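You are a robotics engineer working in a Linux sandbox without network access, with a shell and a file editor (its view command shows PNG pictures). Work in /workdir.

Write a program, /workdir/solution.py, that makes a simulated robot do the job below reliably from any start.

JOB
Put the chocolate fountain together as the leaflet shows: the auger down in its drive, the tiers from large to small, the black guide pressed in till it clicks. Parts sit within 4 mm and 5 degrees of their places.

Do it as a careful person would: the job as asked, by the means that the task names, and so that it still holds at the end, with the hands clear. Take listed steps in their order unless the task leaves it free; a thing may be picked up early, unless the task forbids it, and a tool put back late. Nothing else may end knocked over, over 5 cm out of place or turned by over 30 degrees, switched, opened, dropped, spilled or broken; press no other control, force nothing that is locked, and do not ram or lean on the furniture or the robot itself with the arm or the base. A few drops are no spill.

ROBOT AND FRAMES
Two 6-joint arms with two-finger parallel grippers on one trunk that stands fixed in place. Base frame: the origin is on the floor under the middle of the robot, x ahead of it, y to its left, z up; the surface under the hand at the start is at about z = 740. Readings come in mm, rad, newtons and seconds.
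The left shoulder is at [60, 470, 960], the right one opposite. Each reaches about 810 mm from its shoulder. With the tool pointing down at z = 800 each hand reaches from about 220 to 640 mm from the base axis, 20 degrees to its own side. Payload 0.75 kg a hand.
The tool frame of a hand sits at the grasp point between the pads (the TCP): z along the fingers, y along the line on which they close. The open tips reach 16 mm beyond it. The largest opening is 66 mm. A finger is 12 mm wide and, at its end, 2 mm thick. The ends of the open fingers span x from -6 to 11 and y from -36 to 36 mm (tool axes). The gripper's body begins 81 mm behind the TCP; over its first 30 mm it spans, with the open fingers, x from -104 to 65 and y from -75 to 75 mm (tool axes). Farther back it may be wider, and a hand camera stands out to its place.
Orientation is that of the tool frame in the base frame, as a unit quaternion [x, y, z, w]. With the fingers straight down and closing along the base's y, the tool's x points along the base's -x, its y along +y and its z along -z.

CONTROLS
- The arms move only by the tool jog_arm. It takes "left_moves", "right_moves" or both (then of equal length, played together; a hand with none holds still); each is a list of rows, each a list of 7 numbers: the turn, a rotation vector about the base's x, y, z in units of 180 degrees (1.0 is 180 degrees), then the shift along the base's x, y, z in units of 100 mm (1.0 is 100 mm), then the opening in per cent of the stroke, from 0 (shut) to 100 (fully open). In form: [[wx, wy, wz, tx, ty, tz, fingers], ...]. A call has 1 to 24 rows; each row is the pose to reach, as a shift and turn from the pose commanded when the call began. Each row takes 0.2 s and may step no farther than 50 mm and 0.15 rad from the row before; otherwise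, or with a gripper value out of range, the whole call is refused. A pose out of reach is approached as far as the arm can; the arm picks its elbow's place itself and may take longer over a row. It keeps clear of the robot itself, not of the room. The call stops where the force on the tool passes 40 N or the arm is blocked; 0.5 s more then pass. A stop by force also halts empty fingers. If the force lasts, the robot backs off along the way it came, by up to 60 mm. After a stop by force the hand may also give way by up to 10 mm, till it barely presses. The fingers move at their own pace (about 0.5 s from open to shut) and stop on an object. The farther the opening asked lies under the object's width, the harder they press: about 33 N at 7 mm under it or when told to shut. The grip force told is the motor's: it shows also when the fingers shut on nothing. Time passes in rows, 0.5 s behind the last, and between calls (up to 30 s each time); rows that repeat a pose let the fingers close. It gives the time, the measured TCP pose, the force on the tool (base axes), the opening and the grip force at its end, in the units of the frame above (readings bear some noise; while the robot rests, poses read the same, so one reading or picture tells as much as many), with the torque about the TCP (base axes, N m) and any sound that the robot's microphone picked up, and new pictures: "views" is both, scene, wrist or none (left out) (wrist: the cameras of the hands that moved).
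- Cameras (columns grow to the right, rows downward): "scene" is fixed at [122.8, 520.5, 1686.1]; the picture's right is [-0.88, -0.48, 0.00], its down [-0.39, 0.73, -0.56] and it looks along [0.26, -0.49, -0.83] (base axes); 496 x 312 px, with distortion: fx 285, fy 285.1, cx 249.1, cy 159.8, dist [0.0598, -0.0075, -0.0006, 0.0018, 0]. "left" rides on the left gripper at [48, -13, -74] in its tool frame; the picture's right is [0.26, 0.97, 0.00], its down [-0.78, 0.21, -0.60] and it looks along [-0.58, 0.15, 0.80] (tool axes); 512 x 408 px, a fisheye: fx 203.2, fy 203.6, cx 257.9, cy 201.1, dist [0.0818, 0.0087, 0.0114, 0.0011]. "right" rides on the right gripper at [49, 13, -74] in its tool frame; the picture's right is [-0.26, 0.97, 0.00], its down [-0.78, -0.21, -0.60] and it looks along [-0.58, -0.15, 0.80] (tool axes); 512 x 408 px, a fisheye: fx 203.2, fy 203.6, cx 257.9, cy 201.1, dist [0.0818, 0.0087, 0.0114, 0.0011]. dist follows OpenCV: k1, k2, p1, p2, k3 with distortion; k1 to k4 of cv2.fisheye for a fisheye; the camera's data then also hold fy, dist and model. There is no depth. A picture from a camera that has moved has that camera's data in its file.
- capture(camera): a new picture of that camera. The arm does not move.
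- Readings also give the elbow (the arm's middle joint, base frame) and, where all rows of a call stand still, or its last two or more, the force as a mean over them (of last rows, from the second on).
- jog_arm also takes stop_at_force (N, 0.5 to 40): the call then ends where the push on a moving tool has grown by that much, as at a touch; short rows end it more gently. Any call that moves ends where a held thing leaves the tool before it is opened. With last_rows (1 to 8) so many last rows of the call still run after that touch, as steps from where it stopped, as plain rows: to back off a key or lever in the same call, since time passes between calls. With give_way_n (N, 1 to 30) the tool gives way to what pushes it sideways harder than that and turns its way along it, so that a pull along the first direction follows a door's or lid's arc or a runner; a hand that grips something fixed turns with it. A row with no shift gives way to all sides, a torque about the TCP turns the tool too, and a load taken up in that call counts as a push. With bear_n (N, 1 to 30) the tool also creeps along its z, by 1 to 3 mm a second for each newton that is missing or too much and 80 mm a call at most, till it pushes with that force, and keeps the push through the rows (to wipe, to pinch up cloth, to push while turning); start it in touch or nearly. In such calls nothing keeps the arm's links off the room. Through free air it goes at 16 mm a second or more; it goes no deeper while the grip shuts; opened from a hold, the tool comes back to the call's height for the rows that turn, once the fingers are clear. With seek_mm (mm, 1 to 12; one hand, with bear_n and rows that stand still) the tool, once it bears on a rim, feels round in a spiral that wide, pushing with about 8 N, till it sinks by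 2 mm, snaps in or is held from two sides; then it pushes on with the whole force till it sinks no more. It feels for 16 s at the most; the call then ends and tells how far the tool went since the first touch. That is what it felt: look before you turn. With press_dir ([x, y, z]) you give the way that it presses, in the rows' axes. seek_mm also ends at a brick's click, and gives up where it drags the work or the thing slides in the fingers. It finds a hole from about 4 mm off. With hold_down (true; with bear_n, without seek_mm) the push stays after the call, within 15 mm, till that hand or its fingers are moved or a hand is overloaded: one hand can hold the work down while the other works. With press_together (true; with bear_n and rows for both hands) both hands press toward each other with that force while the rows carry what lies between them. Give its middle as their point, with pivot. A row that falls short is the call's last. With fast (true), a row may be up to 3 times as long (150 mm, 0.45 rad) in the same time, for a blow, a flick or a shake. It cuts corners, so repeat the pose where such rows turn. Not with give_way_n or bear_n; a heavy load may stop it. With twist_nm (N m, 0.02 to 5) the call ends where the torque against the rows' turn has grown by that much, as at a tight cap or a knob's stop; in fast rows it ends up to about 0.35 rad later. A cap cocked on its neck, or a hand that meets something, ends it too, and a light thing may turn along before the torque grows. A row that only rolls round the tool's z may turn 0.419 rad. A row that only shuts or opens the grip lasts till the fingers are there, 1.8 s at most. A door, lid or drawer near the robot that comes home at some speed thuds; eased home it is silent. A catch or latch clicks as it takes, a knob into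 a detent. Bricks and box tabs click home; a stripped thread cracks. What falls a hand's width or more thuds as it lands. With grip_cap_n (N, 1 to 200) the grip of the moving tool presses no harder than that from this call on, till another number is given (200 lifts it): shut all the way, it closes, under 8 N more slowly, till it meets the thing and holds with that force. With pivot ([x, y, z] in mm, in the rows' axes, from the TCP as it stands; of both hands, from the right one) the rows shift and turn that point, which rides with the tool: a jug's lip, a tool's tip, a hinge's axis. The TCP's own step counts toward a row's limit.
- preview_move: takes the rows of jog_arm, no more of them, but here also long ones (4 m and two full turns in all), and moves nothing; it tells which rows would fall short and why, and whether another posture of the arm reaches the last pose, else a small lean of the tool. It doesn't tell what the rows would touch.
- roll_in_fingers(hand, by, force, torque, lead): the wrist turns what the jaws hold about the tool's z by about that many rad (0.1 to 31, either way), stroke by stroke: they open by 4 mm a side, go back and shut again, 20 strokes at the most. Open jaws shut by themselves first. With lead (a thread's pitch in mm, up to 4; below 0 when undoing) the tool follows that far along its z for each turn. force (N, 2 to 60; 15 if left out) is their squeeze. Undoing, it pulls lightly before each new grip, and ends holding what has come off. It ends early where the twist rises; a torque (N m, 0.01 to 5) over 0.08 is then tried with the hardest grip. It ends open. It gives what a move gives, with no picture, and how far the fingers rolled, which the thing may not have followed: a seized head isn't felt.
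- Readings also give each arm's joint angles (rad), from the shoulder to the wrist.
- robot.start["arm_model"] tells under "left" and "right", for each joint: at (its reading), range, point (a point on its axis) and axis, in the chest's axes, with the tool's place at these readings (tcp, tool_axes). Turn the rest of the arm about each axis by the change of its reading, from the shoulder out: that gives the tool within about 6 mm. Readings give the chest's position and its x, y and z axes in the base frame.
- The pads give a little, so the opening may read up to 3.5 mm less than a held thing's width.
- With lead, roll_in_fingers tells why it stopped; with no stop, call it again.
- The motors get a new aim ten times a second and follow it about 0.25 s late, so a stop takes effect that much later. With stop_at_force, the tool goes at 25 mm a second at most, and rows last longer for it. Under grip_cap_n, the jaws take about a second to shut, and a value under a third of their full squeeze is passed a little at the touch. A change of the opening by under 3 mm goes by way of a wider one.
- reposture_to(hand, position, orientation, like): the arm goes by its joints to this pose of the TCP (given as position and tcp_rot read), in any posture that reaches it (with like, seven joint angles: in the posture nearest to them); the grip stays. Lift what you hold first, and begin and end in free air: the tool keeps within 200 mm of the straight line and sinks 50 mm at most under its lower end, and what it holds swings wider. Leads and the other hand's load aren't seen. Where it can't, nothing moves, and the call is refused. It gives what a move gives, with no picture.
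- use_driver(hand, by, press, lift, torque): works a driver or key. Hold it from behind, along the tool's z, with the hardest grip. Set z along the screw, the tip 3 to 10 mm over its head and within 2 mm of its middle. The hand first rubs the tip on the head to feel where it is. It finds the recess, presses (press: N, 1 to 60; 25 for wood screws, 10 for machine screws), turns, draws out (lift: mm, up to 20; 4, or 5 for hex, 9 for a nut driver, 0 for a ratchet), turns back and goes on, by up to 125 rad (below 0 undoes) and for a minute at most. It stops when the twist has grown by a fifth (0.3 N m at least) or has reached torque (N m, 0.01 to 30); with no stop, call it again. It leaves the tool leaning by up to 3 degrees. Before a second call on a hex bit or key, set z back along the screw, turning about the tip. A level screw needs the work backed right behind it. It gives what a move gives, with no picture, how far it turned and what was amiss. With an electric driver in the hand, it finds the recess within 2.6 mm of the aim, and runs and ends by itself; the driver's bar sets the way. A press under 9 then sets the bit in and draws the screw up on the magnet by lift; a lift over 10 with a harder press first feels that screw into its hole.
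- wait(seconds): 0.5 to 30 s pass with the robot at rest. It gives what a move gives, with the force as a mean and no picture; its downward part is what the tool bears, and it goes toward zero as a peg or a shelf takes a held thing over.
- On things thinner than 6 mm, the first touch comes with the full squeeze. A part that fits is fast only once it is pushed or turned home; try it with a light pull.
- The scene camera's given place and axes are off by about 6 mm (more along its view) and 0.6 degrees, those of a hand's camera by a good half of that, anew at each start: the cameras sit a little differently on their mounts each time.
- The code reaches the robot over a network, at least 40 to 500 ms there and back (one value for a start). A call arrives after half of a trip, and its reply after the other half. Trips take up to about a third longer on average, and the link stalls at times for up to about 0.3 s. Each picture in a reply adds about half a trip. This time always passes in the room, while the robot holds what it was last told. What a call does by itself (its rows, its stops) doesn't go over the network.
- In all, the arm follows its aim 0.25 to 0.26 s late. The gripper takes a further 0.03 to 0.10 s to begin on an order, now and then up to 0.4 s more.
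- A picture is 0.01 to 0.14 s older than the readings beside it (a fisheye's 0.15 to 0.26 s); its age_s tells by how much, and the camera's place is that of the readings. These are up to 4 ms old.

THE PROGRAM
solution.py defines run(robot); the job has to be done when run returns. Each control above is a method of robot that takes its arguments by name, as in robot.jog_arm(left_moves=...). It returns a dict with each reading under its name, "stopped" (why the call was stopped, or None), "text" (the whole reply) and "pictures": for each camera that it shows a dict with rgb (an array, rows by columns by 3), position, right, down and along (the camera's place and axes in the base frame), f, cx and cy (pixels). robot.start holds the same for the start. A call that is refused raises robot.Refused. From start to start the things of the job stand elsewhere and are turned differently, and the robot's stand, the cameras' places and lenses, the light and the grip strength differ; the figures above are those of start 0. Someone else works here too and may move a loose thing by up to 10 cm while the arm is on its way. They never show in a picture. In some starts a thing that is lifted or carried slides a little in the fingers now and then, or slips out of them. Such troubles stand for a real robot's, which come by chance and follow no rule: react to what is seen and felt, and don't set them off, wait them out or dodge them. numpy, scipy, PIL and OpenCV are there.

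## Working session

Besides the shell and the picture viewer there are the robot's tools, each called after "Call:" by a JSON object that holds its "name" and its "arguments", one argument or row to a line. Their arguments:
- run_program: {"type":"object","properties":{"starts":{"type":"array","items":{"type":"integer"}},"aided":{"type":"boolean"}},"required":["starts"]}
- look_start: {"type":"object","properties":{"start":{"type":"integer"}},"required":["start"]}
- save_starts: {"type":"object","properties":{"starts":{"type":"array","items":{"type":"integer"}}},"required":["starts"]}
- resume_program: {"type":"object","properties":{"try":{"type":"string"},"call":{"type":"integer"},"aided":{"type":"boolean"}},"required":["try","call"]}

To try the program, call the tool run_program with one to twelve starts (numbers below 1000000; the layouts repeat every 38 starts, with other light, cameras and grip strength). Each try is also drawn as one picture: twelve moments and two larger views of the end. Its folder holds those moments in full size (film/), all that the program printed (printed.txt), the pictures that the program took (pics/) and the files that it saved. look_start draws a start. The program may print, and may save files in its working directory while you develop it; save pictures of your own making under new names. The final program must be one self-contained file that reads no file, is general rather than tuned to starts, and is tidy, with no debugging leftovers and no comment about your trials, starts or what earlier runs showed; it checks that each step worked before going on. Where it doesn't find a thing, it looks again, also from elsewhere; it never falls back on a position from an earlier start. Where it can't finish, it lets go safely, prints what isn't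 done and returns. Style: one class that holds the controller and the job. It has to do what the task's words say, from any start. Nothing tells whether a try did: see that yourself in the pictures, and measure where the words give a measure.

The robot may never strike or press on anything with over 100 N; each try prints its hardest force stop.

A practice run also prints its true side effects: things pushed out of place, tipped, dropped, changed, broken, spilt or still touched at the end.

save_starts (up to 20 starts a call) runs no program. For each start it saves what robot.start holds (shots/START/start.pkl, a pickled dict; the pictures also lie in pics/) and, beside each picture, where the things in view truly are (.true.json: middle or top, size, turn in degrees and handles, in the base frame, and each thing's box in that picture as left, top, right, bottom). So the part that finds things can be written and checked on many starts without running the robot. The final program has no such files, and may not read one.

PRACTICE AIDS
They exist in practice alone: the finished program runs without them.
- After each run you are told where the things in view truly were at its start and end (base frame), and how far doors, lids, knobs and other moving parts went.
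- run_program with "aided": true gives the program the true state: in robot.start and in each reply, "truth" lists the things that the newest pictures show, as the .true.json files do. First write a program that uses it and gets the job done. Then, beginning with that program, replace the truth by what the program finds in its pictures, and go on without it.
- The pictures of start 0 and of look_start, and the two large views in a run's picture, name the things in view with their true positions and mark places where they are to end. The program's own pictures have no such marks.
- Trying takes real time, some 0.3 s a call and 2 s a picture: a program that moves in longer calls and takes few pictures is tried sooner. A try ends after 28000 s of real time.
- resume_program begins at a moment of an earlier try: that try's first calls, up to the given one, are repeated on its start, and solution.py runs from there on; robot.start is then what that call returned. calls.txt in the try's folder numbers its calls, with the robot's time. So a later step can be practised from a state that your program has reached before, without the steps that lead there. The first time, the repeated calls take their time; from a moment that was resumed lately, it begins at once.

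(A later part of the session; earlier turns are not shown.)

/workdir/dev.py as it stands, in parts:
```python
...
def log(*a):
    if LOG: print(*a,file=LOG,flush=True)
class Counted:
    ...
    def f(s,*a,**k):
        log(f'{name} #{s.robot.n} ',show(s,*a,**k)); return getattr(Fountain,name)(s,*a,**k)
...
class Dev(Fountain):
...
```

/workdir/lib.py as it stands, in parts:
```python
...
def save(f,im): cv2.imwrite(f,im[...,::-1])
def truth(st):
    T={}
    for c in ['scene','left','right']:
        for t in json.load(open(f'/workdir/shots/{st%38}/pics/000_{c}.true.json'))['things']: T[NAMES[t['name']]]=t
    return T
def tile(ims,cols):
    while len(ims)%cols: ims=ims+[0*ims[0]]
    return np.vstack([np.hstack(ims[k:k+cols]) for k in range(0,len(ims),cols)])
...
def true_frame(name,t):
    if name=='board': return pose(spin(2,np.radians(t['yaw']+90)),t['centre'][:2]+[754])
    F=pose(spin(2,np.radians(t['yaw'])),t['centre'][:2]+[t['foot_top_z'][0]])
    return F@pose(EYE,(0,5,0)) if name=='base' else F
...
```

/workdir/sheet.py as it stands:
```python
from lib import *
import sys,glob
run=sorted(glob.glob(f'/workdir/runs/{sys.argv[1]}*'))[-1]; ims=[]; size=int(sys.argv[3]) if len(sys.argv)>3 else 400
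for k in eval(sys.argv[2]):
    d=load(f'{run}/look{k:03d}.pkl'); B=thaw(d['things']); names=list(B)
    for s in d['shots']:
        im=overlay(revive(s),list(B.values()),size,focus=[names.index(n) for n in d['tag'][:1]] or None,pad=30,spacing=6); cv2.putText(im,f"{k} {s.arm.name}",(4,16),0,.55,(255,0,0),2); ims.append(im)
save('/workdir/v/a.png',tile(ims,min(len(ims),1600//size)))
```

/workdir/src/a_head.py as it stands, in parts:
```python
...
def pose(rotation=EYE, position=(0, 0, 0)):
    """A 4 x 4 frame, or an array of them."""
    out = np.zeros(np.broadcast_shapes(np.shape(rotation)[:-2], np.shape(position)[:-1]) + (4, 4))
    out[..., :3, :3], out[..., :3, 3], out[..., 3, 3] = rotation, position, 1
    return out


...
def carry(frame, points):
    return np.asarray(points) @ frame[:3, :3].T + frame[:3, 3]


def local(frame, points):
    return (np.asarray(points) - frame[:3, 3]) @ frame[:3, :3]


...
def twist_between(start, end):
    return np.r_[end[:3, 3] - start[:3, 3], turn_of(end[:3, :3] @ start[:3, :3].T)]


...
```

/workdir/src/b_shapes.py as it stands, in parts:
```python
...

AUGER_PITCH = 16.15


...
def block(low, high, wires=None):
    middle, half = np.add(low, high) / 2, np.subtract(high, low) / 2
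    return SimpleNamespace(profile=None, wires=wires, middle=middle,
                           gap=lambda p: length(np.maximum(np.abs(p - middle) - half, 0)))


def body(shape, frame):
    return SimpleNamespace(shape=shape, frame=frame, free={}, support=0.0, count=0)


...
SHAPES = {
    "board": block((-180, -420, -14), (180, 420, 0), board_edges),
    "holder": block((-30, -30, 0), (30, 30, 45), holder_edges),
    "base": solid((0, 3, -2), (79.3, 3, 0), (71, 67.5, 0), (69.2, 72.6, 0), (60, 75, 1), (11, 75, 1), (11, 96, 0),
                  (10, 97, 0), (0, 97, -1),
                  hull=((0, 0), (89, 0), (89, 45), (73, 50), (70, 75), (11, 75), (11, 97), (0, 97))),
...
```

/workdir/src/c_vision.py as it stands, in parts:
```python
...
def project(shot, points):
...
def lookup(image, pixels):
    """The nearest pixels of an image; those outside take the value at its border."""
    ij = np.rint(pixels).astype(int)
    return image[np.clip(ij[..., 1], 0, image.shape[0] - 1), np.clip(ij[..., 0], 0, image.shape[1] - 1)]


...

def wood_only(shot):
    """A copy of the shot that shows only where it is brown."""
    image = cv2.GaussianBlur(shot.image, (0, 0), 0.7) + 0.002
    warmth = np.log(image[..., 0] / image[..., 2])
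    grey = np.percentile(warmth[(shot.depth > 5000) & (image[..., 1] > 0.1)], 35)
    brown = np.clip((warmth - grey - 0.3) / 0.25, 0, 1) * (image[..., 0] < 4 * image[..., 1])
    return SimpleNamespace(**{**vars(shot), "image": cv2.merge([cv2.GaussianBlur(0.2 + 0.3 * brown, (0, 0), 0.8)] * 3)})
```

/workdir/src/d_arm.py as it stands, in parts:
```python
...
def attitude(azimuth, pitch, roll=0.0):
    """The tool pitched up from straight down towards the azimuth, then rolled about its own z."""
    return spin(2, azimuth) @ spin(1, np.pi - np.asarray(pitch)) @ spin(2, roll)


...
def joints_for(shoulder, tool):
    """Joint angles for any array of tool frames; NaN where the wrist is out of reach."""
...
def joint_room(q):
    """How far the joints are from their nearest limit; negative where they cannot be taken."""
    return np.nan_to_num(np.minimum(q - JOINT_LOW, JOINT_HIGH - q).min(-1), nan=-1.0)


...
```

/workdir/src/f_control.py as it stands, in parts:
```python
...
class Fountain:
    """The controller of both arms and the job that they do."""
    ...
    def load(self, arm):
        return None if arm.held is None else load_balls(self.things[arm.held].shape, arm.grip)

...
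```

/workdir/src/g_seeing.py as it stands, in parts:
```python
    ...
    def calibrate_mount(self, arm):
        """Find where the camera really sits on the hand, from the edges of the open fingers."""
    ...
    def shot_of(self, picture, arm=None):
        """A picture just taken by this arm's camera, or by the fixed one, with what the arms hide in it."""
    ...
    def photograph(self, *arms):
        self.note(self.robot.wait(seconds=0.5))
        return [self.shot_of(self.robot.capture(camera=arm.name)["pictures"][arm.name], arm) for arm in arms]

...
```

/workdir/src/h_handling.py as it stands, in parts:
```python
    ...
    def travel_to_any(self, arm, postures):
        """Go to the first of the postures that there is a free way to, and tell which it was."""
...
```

```bash
cd /workdir && cat > t3.py <<'E'
from dev import *
ims=[]
for st in (0,7,16,33):
    S=load(f'shots/{st}/start.pkl')
    ims.append(cv2.resize(S['pictures']['scene']['rgb'],None,fx=1.6,fy=1.6,interpolation=cv2.INTER_CUBIC))
save('v/a.png',tile(ims,2))
for st in (7,34,33):
    for n,t in truth(st).items(): print(st,n,{k:v for k,v in t.items() if k not in('name','box')})
E
python t3.py; python sheet.py 024_start1 "[0,1,2,4,5,6]" 520 2>&1 | tail -3; cp v/a.png v/b.png; python t3.py >/dev/null
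```

```text
7 base {'centre': [541.0, 44.0, 802.0], 'size': [158.0, 168.0, 97.0], 'yaw': -91.0, 'tilt': 0, 'foot_top_z': [754.0, 851.0]}
7 basin {'centre': [522.0, 357.0, 773.0], 'size': [194.0, 194.0, 38.0], 'yaw': 71.0, 'tilt': 0, 'foot_top_z': [754.0, 792.0]}
7 column {'centre': [720.0, -135.0, 818.0], 'size': [50.0, 50.0, 185.0], 'yaw': -114.0, 'tilt': 50, 'foot_top_z': [732.0, 904.0]}
7 auger {'centre': [532.0, -271.0, 861.0], 'size': [22.0, 22.0, 207.0], 'yaw': -91.0, 'tilt': 0, 'foot_top_z': [758.0, 965.0]}
7 large {'centre': [385.0, -349.0, 775.0], 'size': [142.0, 142.0, 41.0], 'yaw': -88.0, 'tilt': 0, 'foot_top_z': [754.0, 795.0]}
7 middle {'centre': [354.0, -76.0, 772.0], 'size': [114.0, 114.0, 37.0], 'yaw': 155.0, 'tilt': 0, 'foot_top_z': [754.0, 791.0]}
7 small {'centre': [358.0, 176.0, 771.0], 'size': [86.0, 86.0, 34.0], 'yaw': -91.0, 'tilt': 0, 'foot_top_z': [754.0, 788.0]}
7 crown {'centre': [305.0, 320.0, 768.0], 'size': [54.0, 54.0, 28.0], 'yaw': -91.0, 'tilt': 0, 'foot_top_z': [754.0, 782.0]}
7 guide {'centre': [427.0, 78.0, 771.0], 'size': [27.0, 31.0, 34.0], 'yaw': -94.0, 'tilt': 0, 'foot_top_z': [754.0, 788.0]}
7 holder {'centre': [532.0, -271.0, 776.0], 'size': [60.0, 60.0, 45.0], 'yaw': -91.0, 'tilt': 0, 'foot_top_z': [754.0, 799.0]}
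7 board {'centre': [461.0, 45.0, 747.0], 'size': [840.0, 360.0, 14.0], 'yaw': -91.0, 'tilt': 0, 'foot_top_z': [740.0, 754.0]}
34 base {'centre': [556.0, 33.0, 802.0], 'size': [158.0, 168.0, 97.0], 'yaw': -89.0, 'tilt': 0, 'foot_top_z': [754.0, 851.0]}
34 basin {'centre': [523.0, 248.0, 773.0], 'size': [194.0, 194.0, 38.0], 'yaw': -89.0, 'tilt': 0, 'foot_top_z': [754.0, 792.0]}
34 column {'centre': [777.0, -201.0, 765.0], 'size': [50.0, 50.0, 185.0], 'yaw': 81.0, 'tilt': 90, 'foot_top_z': [731.0, 799.0]}
34 auger {'centre': [556.0, -282.0, 861.0], 'size': [22.0, 22.0, 207.0], 'yaw': -89.0, 'tilt': 0, 'foot_top_z': [758.0, 965.0]}
34 large {'centre': [375.0, -376.0, 775.0], 'size': [142.0, 142.0, 41.0], 'yaw': -106.0, 'tilt': 0, 'foot_top_z': [754.0, 795.0]}
34 middle {'centre': [512.0, -155.0, 772.0], 'size': [114.0, 114.0, 37.0], 'yaw': 166.0, 'tilt': 0, 'foot_top_z': [754.0, 791.0]}
34 small {'centre': [362.0, 126.0, 771.0], 'size': [86.0, 86.0, 34.0], 'yaw': 167.0, 'tilt': 0, 'foot_top_z': [754.0, 788.0]}
34 crown {'centre': [352.0, 364.0, 768.0], 'size': [54.0, 54.0, 28.0], 'yaw': -10.0, 'tilt': 0, 'foot_top_z': [754.0, 782.0]}
34 guide {'centre': [407.0, 2.0, 771.0], 'size': [27.0, 31.0, 34.0], 'yaw': 29.0, 'tilt': 0, 'foot_top_z': [754.0, 788.0]}
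34 board {'centre': [476.0, 32.0, 747.0], 'size': [840.0, 360.0, 14.0], 'yaw': -89.0, 'tilt': 0, 'foot_top_z': [740.0, 754.0]}
34 holder {'centre': [556.0, -282.0, 776.0], 'size': [60.0, 60.0, 45.0], 'yaw': -89.0, 'tilt': 0, 'foot_top_z': [754.0, 799.0]}
33 base {'centre': [580.0, -2.0, 802.0], 'size': [158.0, 168.0, 97.0], 'yaw': 137.0, 'tilt': 0, 'foot_top_z': [754.0, 851.0]}
33 basin {'centre': [570.0, 249.0, 773.0], 'size': [194.0, 194.0, 38.0], 'yaw': -81.0, 'tilt': 0, 'foot_top_z': [754.0, 792.0]}
33 column {'centre': [643.0, -201.0, 846.0], 'size': [50.0, 50.0, 185.0], 'yaw': -83.0, 'tilt': 0, 'foot_top_z': [754.0, 939.0]}
33 auger {'centre': [550.0, -238.0, 861.0], 'size': [22.0, 22.0, 207.0], 'yaw': -89.0, 'tilt': 0, 'foot_top_z': [758.0, 965.0]}
33 large {'centre': [352.0, -333.0, 772.0], 'size': [142.0, 142.0, 41.0], 'yaw': -10.0, 'tilt': 10, 'foot_top_z': [737.0, 807.0]}
33 middle {'centre': [371.0, -110.0, 772.0], 'size': [114.0, 114.0, 37.0], 'yaw': 107.0, 'tilt': 0, 'foot_top_z': [754.0, 791.0]}
33 small {'centre': [321.0, 170.0, 771.0], 'size': [86.0, 86.0, 34.0], 'yaw': -100.0, 'tilt': 0, 'foot_top_z': [754.0, 788.0]}
33 crown {'centre': [356.0, 386.0, 768.0], 'size': [54.0, 54.0, 28.0], 'yaw': -4.0, 'tilt': 0, 'foot_top_z': [754.0, 782.0]}
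33 guide {'centre': [409.0, 63.0, 771.0], 'size': [27.0, 31.0, 34.0], 'yaw': 147.0, 'tilt': 0, 'foot_top_z': [754.0, 788.0]}
33 board {'centre': [467.0, 75.0, 747.0], 'size': [840.0, 360.0, 14.0], 'yaw': -89.0, 'tilt': 0, 'foot_top_z': [740.0, 754.0]}
33 holder {'centre': [550.0, -238.0, 776.0], 'size': [60.0, 60.0, 45.0], 'yaw': -89.0, 'tilt': 0, 'foot_top_z': [754.0, 799.0]}
```

View /workdir/v/a.png

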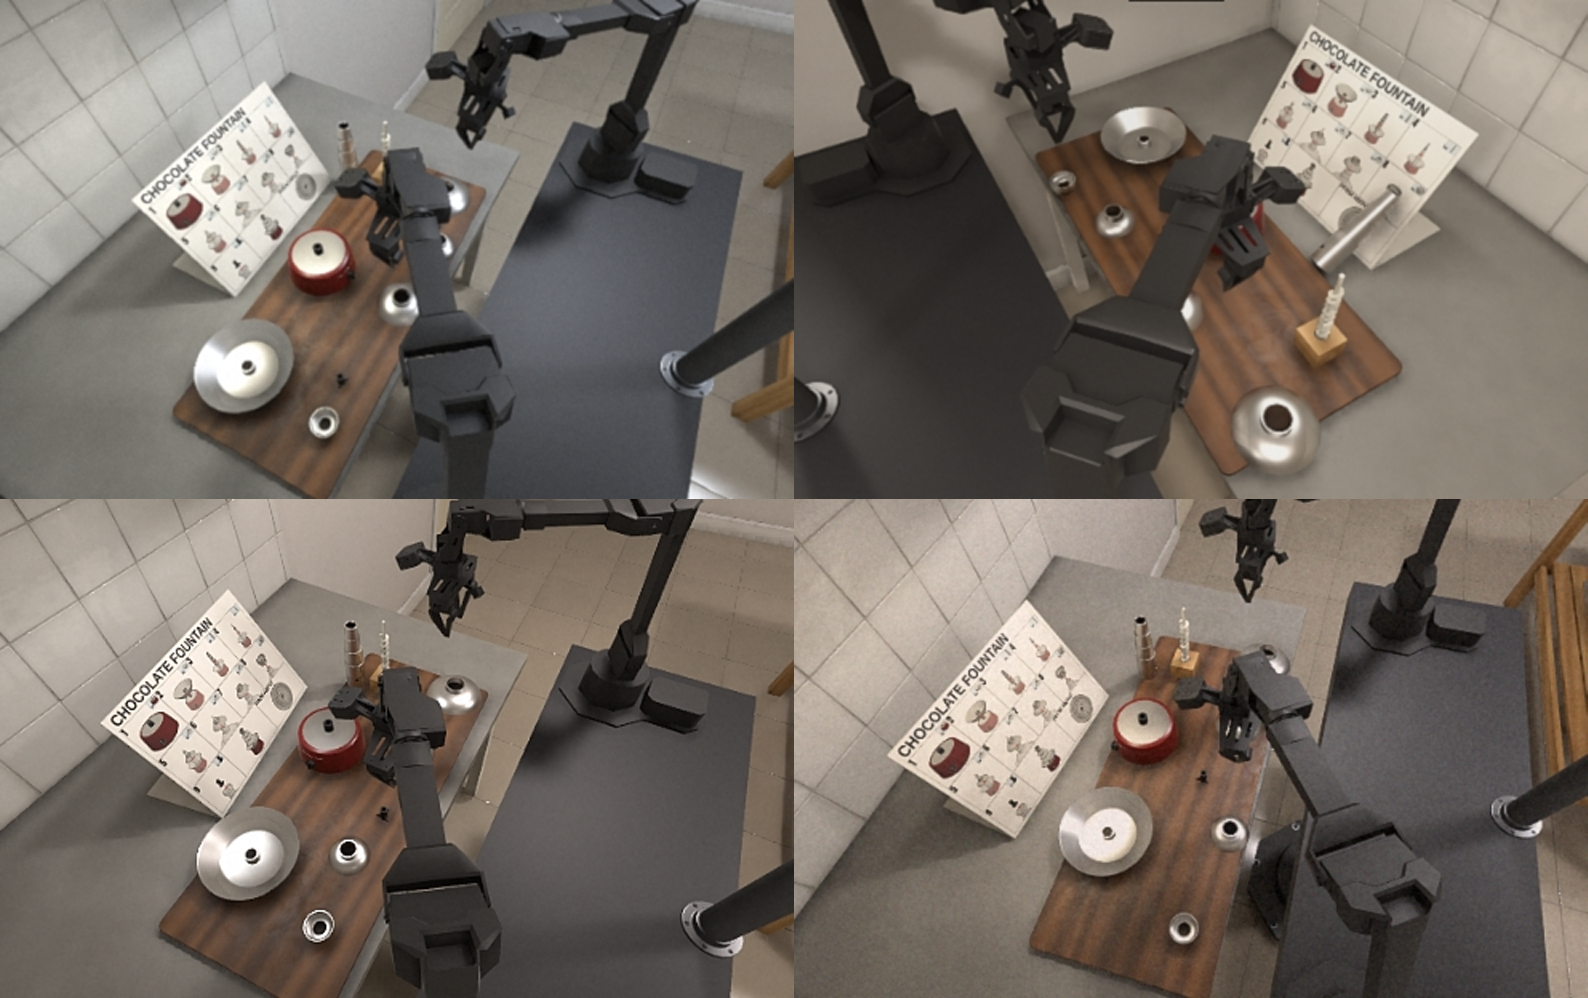

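View /workdir/v/b.png

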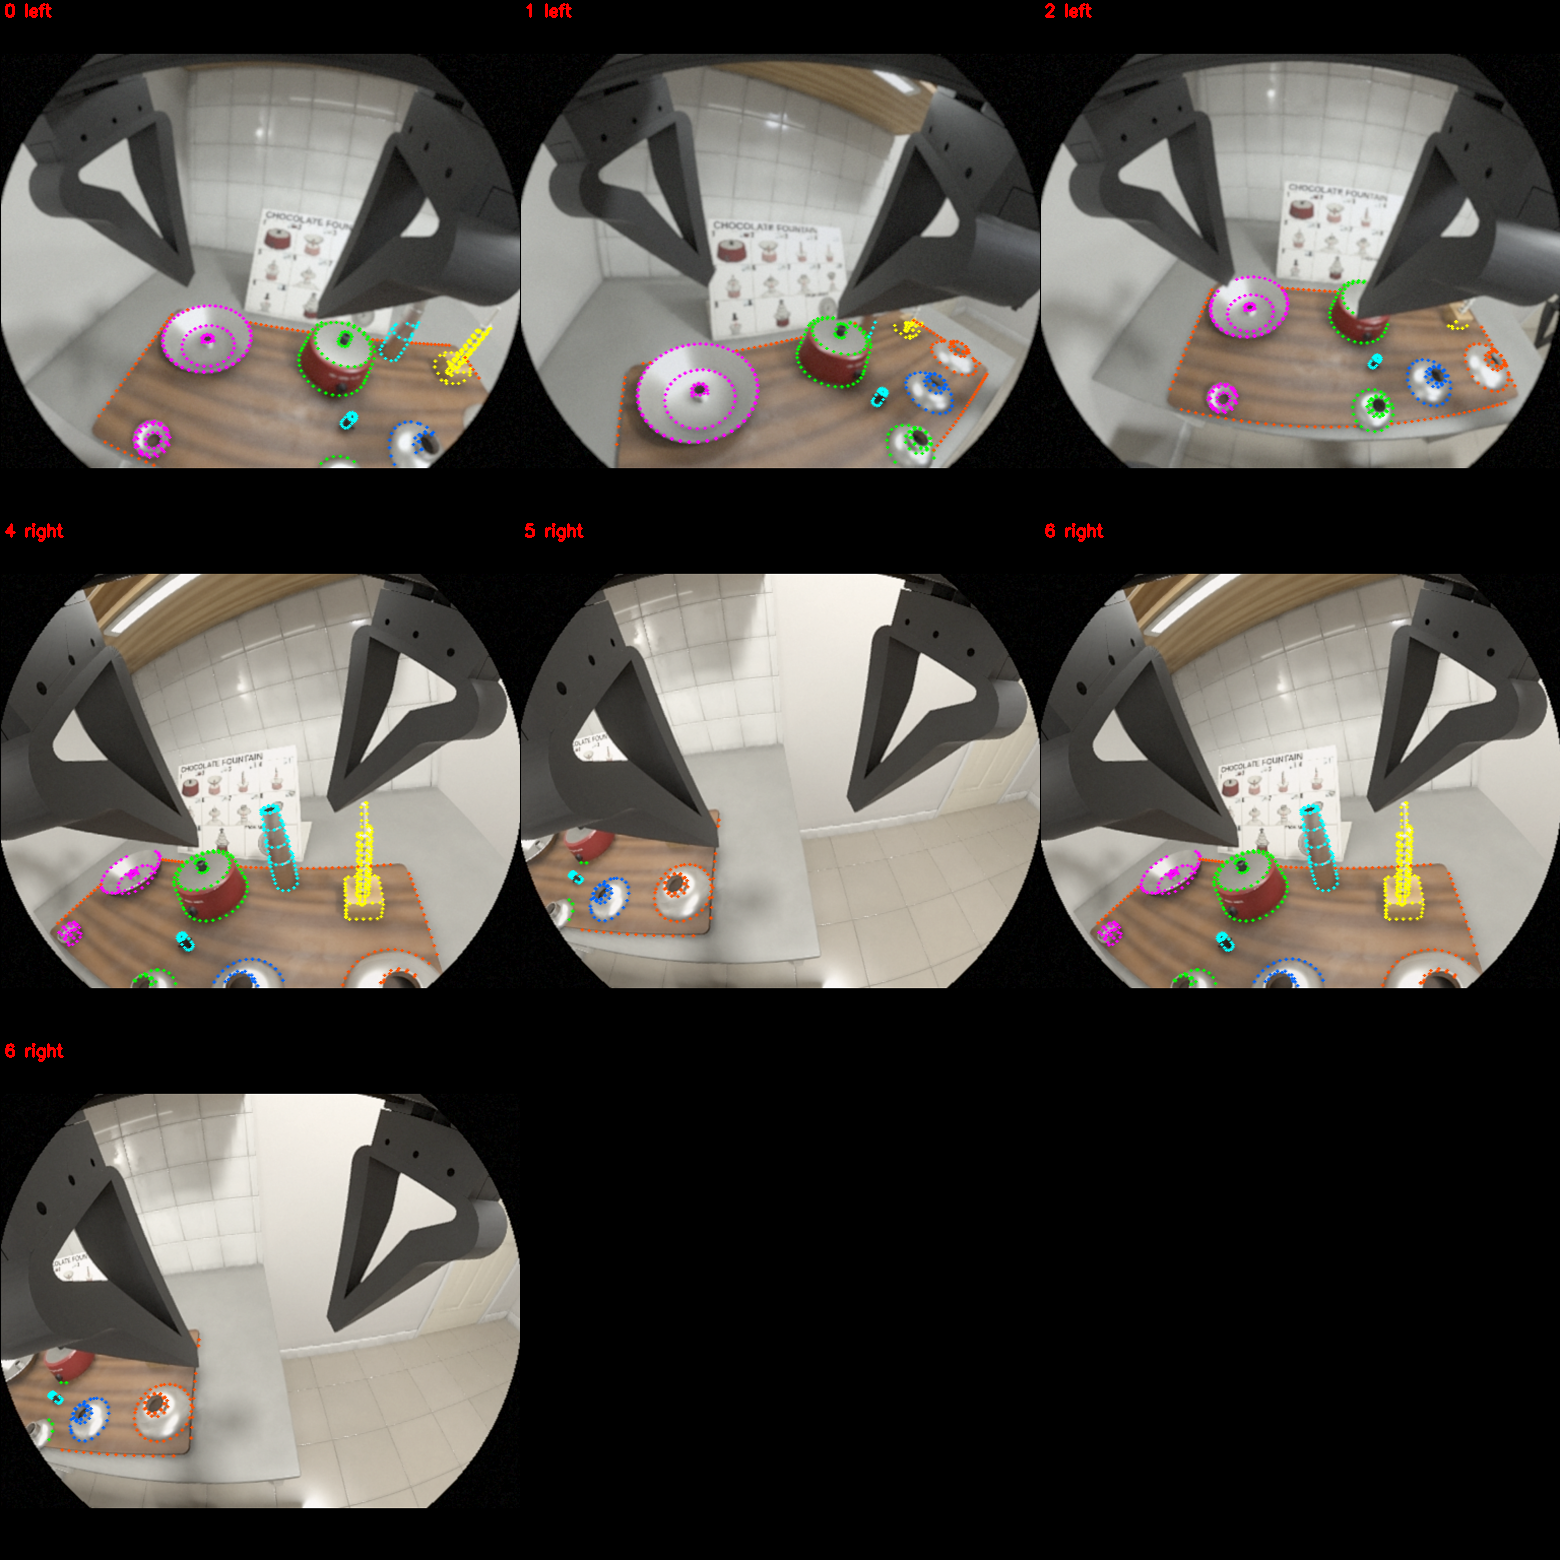

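```bash
cd /workdir && python - <<'E'
import re
s=open('src/c_vision.py').read()
i=s.index('def wood_only')
s=s[:i]+'''def wood(shot):
    """How brown each pixel is, from 0 to 1."""
    image = cv2.GaussianBlur(shot.image, (0, 0), 0.7) + 0.002
    warmth = np.log(image[..., 0] / image[..., 2])
    grey = np.percentile(warmth[(shot.depth > 5000) & (image[..., 1] > 0.1)], 35)
    return np.clip((warmth - grey - 0.3) / 0.25, 0, 1) * (image[..., 0] < 4 * image[..., 1])


def wood_only(shot):
    """A copy of the shot that shows only where it is brown."""
    return SimpleNamespace(**{**vars(shot), "image": cv2.merge([cv2.GaussianBlur(0.2 + 0.3 * wood(shot), (0, 0), 0.8)] * 3)})


def find_board(shots):
    """The frame of the board that covers most of what is brown at its height, and the share that is."""
    points = np.stack(np.meshgrid(np.arange(100, 900, 10), np.arange(-700, 900, 10), BOARD_TOP, indexing="ij"), -1)[:, :, 0]
    brown, seen = 0, 0
    for shot in shots:
        pixels = project(shot, points)
        free = lookup(shot.depth, pixels) > 5000
        brown, seen = brown + free * lookup(wood(shot), pixels), seen + free
    score = cv2.GaussianBlur(cv2.blur((brown - 0.3 * seen) / np.maximum(seen, 1), (84, 36)), (0, 0), 1.5)
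    return pose(EYE, points[np.unravel_index(score.argmax(), score.shape)] - [5, 5, 0]), score.max()
'''
open('src/c_vision.py','w').write(s)
s=open('src/b_shapes.py').read()
s=s.replace("AUGER_PITCH = 16.15\n","BOARD_TOP, AUGER_PITCH = 754.0, 16.15\n")
open('src/b_shapes.py','w').write(s)
E
cat > t1.py <<'E'
from dev import *
E=[]
for st in range(38):
    S=load(f'shots/{st}/start.pkl'); f=Fountain(SimpleNamespace(start=S)); T=true_frame('board',truth(st)['board'])
    F,sc=find_board([f.shot_of(S['pictures']['scene'])])
    E.append(np.r_[st,twist_between(T,F)[:2],sc*100,T[:2,3],S['pictures']['scene']['position'][1]])
print(np.round(E).astype(int).T)
P={n:np.array([local(true_frame('board',truth(st)['board']),true_frame(n,truth(st)[n])[:3,3]) for st in range(38) if n in truth(st)]) for n in SHAPES}
for n,p in P.items(): print(n,len(p),p.min(0),p.max(0))
E
python t1.py
```

```text
[[    0     1     2     3     4     5     6     7     8     9    10    11    12    13    14    15    16    17    18    19    20    21    22    23    24    25    26    27    28    29    30    31
     32    33    34    35    36    37]
 [    1    19     3    -5     7   -18   -14    -6     2   -16   -26    -5    -4    -6     2   -12     5    -7     2   -20     5     8   -14    -4    11   -18     5     1    -6    14    -4   -10
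    -18     8    -1    12   -12    -5]
 [   10    13     0    11    11   -15   -16     0    -8     5     4     3   -18     2  -175   -10    19    18     5    -4     8     2     1    -1  -508    11    -1    -1    11    -7    -4    16
      5    10    23    25    -1   -15]
 [   22    26    25    24    23    31    28    25    24    22    26    27    17    15    25    28    19    37    23    26    30    31    33    37    24    21    29    27    22    24    19    16
     25    31    32    24    27    21]
 [  474   466   472   470   438   423   469   461   483   471   471   420   439   501   473   487   490   462   473   445   440   487   459   419   474   433   470   484   471   471   469   435
    473   467   476   423   457   460]
 [   85   102   105   104   104   110    21    45    73    10   101    22   133   193   110   215    -4   157   110    69   127    43   124    56    93    74   196    16     4   102   189   159
     60    75    32    60    96    50]
 [  520 -1067  -781   606  -614 -1222  -715  -570  -597 -1041 -1362  -380  -444   702  -660  -503   440   737  -369  -848  -694  -687  -664  -680 -1156   -90  -254  -722 -1068  -848   631    21
    535   508  -759 -1093  -681 -1058]]
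board 38 [0. 0. 0.] [0. 0. 0.]
holder 38 [  72. -316.    0.] [  78. -314.    0.]
base 38 [  32.7 -100.4    0. ] [132.8  84.2   0. ]
basin 38 [-58.4 172.2   0. ] [108. 313.   0.]
column 38 [-167.8 -394.   -23. ] [296.9 -11.2   0. ]
auger 38 [  72. -316.    4.] [  78. -314.    4.]
large 38 [-123.9 -409.4  -17. ] [ -43.5 -304.     0. ]
middle 38 [-133.8 -211.2    0. ] [45.  -1.8  0. ]
small 38 [-152.4 -183.7    0. ] [-18.7 207.7   0. ]
crown 38 [-167.9   23.     0. ] [-34.8 338.    0. ]
guide 38 [-168.7 -281.     0. ] [114.  331.3   0. ]
```

```bash
cd /workdir && cat > t3.py <<'E'
from dev import *
ims=[]
for st in (14,24,13):
    S=load(f'shots/{st}/start.pkl'); f=Fountain(SimpleNamespace(start=S)); s=f.shot_of(S['pictures']['scene'])
    ims+=[s.rgb,cv2.merge([(wood(s)*255).astype(np.uint8)]*2+[(s.depth<5000).astype(np.uint8)*150])]
save('v/a.png',tile(ims,2))
E
python t3.py
```

```text
(no output)
```

View /workdir/v/a.png

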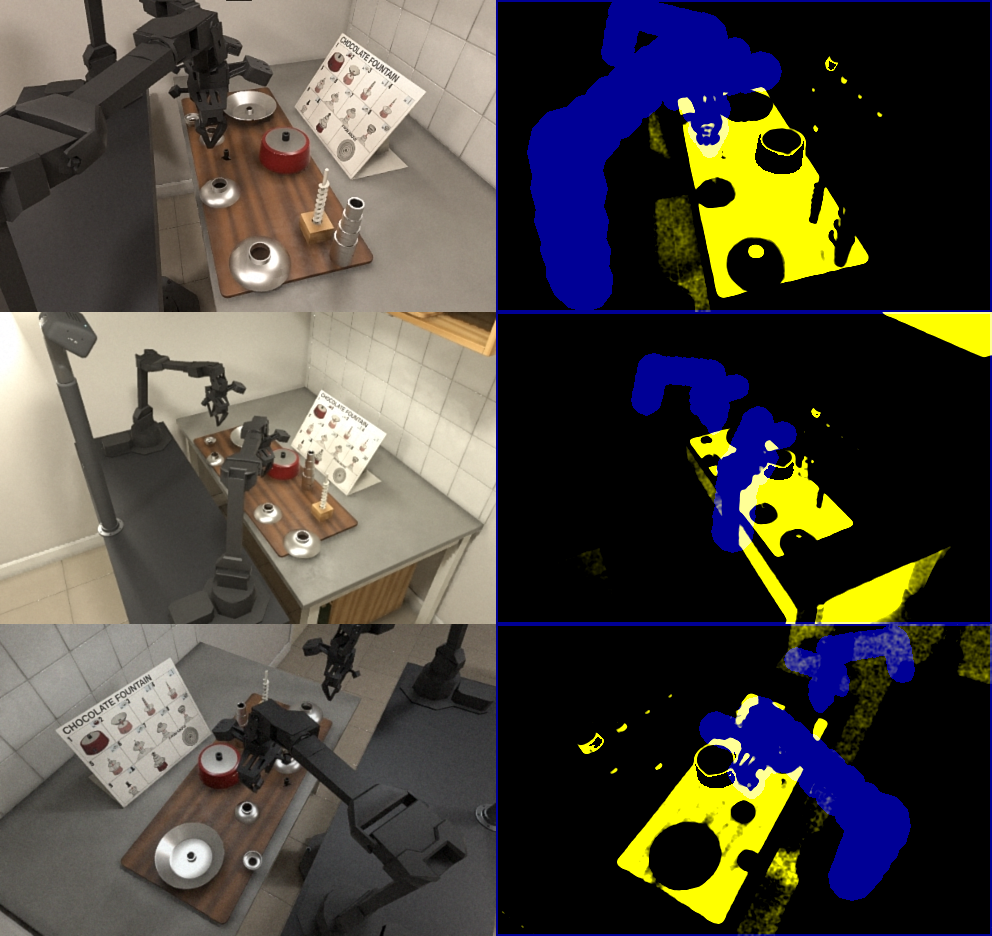

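```bash
cd /workdir && python - <<'E'
s=open('src/c_vision.py').read()
i=s.index('def find_board')
s=s[:i]+'''def find_board(shots):
    """The frame of the board that covers most of what is brown at its height, and the share that is."""
    x, y = np.mgrid[150:800:10, -700:900:10]
    points, brown, seen = np.stack([x, y, 0 * x + BOARD_TOP], -1), 0, 1e-9
    for shot in shots:
        pixels = project(shot, points)
        free = lookup(shot.depth, pixels) > 5000
        brown, seen = brown + free * lookup(wood(shot), pixels), seen + free
    votes = np.where(seen > 0.5, brown / seen - 0.15, 0)
    score = cv2.GaussianBlur(cv2.blur(votes, (84, 36), borderType=cv2.BORDER_CONSTANT), (0, 0), 1.5)
    return pose(EYE, points[np.unravel_index(score.argmax(), score.shape)] - [5, 5, 0]), score.max()
'''
open('src/c_vision.py','w').write(s)
E
cat > t1.py <<'E'
from dev import *
E=[]
for st in range(38):
    S=load(f'shots/{st}/start.pkl'); f=Fountain(SimpleNamespace(start=S)); T=true_frame('board',truth(st)['board'])
    shots=[f.shot_of(S['pictures']['scene'])]+[f.shot_of(S['pictures'][a.name],a) for a in f.arms]
    F,sc=find_board(shots); G,_=find_board(shots[:1])
    E.append(np.r_[st,twist_between(T,F)[:2],sc*100,twist_between(T,G)[:2]])
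print(np.round(E).astype(int).T)
E
python t1.py
```

```text
[[   0    1    2    3    4    5    6    7    8    9   10   11   12   13   14   15   16   17   18   19   20   21   22   23   24   25   26   27   28   29   30   31   32   33   34   35   36   37]
 [ -19  -31   -7   -5   -3   -8  -14   -6   12  -16  -16   -5   -4   -6    2  -12   -5   -7    2  -10    5   -2  -14   -4    1  -18   -5    1  -26   -6   -4   10   -8   -2   -1    2  -12   -5]
 [  20    3  -10    1   -9  -25   24  -10   -8    5   -6   -7    2    2    5  -20    9   18    5    6   18    2    1  -11   -8   11    9   -1    1   -7    6   -4   -5   10   23   25   -1  -15]
 [  48   49   51   54   49   52   47   51   46   47   52   45   48   46   47   48   52   54   47   46   52   49   51   52   50   52   55   47   46   48   50   53   52   56   46   49   52   49]
 [   1    9    3   -5    7  -18  -14   -6    2   -6  -26   -5   -4   -6    2  -22    5   -7    2  -20    5    8  -14   -4   21  -28    5    1   -6   14   -4  -10  -18    8   -1   12  -12   -5]
 [  20   13    0   21   11  -25  -16  -10   -8    5    4    3  -28    2 -155  -10   19   18    5   -4   -2    2   -9   -1 -368   11   -1  -11   11   -7    6   16    5   10   13   25  -11  -15]]
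```

```bash
cd /workdir && cat > src/i_survey.py <<'E'

    # ------------------------------------------------------------ finding the things

    def overlook(self, arm, x, y, z, azimuth, pitch):
        """Shots from a pose over this arm's half of the board, or from as near to that as it can get."""
        place = carry(self.things["board"].frame, (x, y * arm.side, z))
        places = place + np.linspace(0, 0.5, 11)[:, None] * (arm.shoulder - place) * [1, 1, 0]
        q = joints_for(arm.shoulder, pose(attitude(-arm.side * np.radians(azimuth), np.radians(pitch)), places))
        arm.opening = STROKE
        return [] if self.travel_to_any(arm, q[joint_room(q) > 0.15]) is None else self.photograph(arm)
E
cat >> src/e_parts.py <<'E'
OVERLOOKS = ((50, 310, 310, 80, 20), (-110, 330, 330, 30, 10), (-130, 130, 340, 0, 8))
E
cat > solution.py <<'E'
import sys; sys.path.insert(0,'/workdir')
from dev import *
def run(robot):
    f=Dev(robot); S=robot.start
    for a in f.arms: f.calibrate_mount(a)
    shots=[f.shot_of(S['pictures']['scene'])]+[f.shot_of(S['pictures'][a.name],a) for a in f.arms]
    F,sc=find_board(shots)
    f.things={'board':body(SHAPES['board'],F),'unknown':body(block((-200,-440,0),(300,440,215)),F)}
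    for P in OVERLOOKS:
        for a in f.arms: shots+=f.overlook(a,*P)
        shots.append(f.shot_of(f.robot.capture(camera='scene')['pictures']['scene']))
    for s in shots:
        s.image=None; s.depth=np.minimum(s.depth,6e4).astype(np.uint16)
    pickle.dump(dict(shots=shots,arms=f.arms,board=F),open('survey.pkl','wb'))
    print(len(shots),f.robot.n)
E
```

```text
(no output)
```

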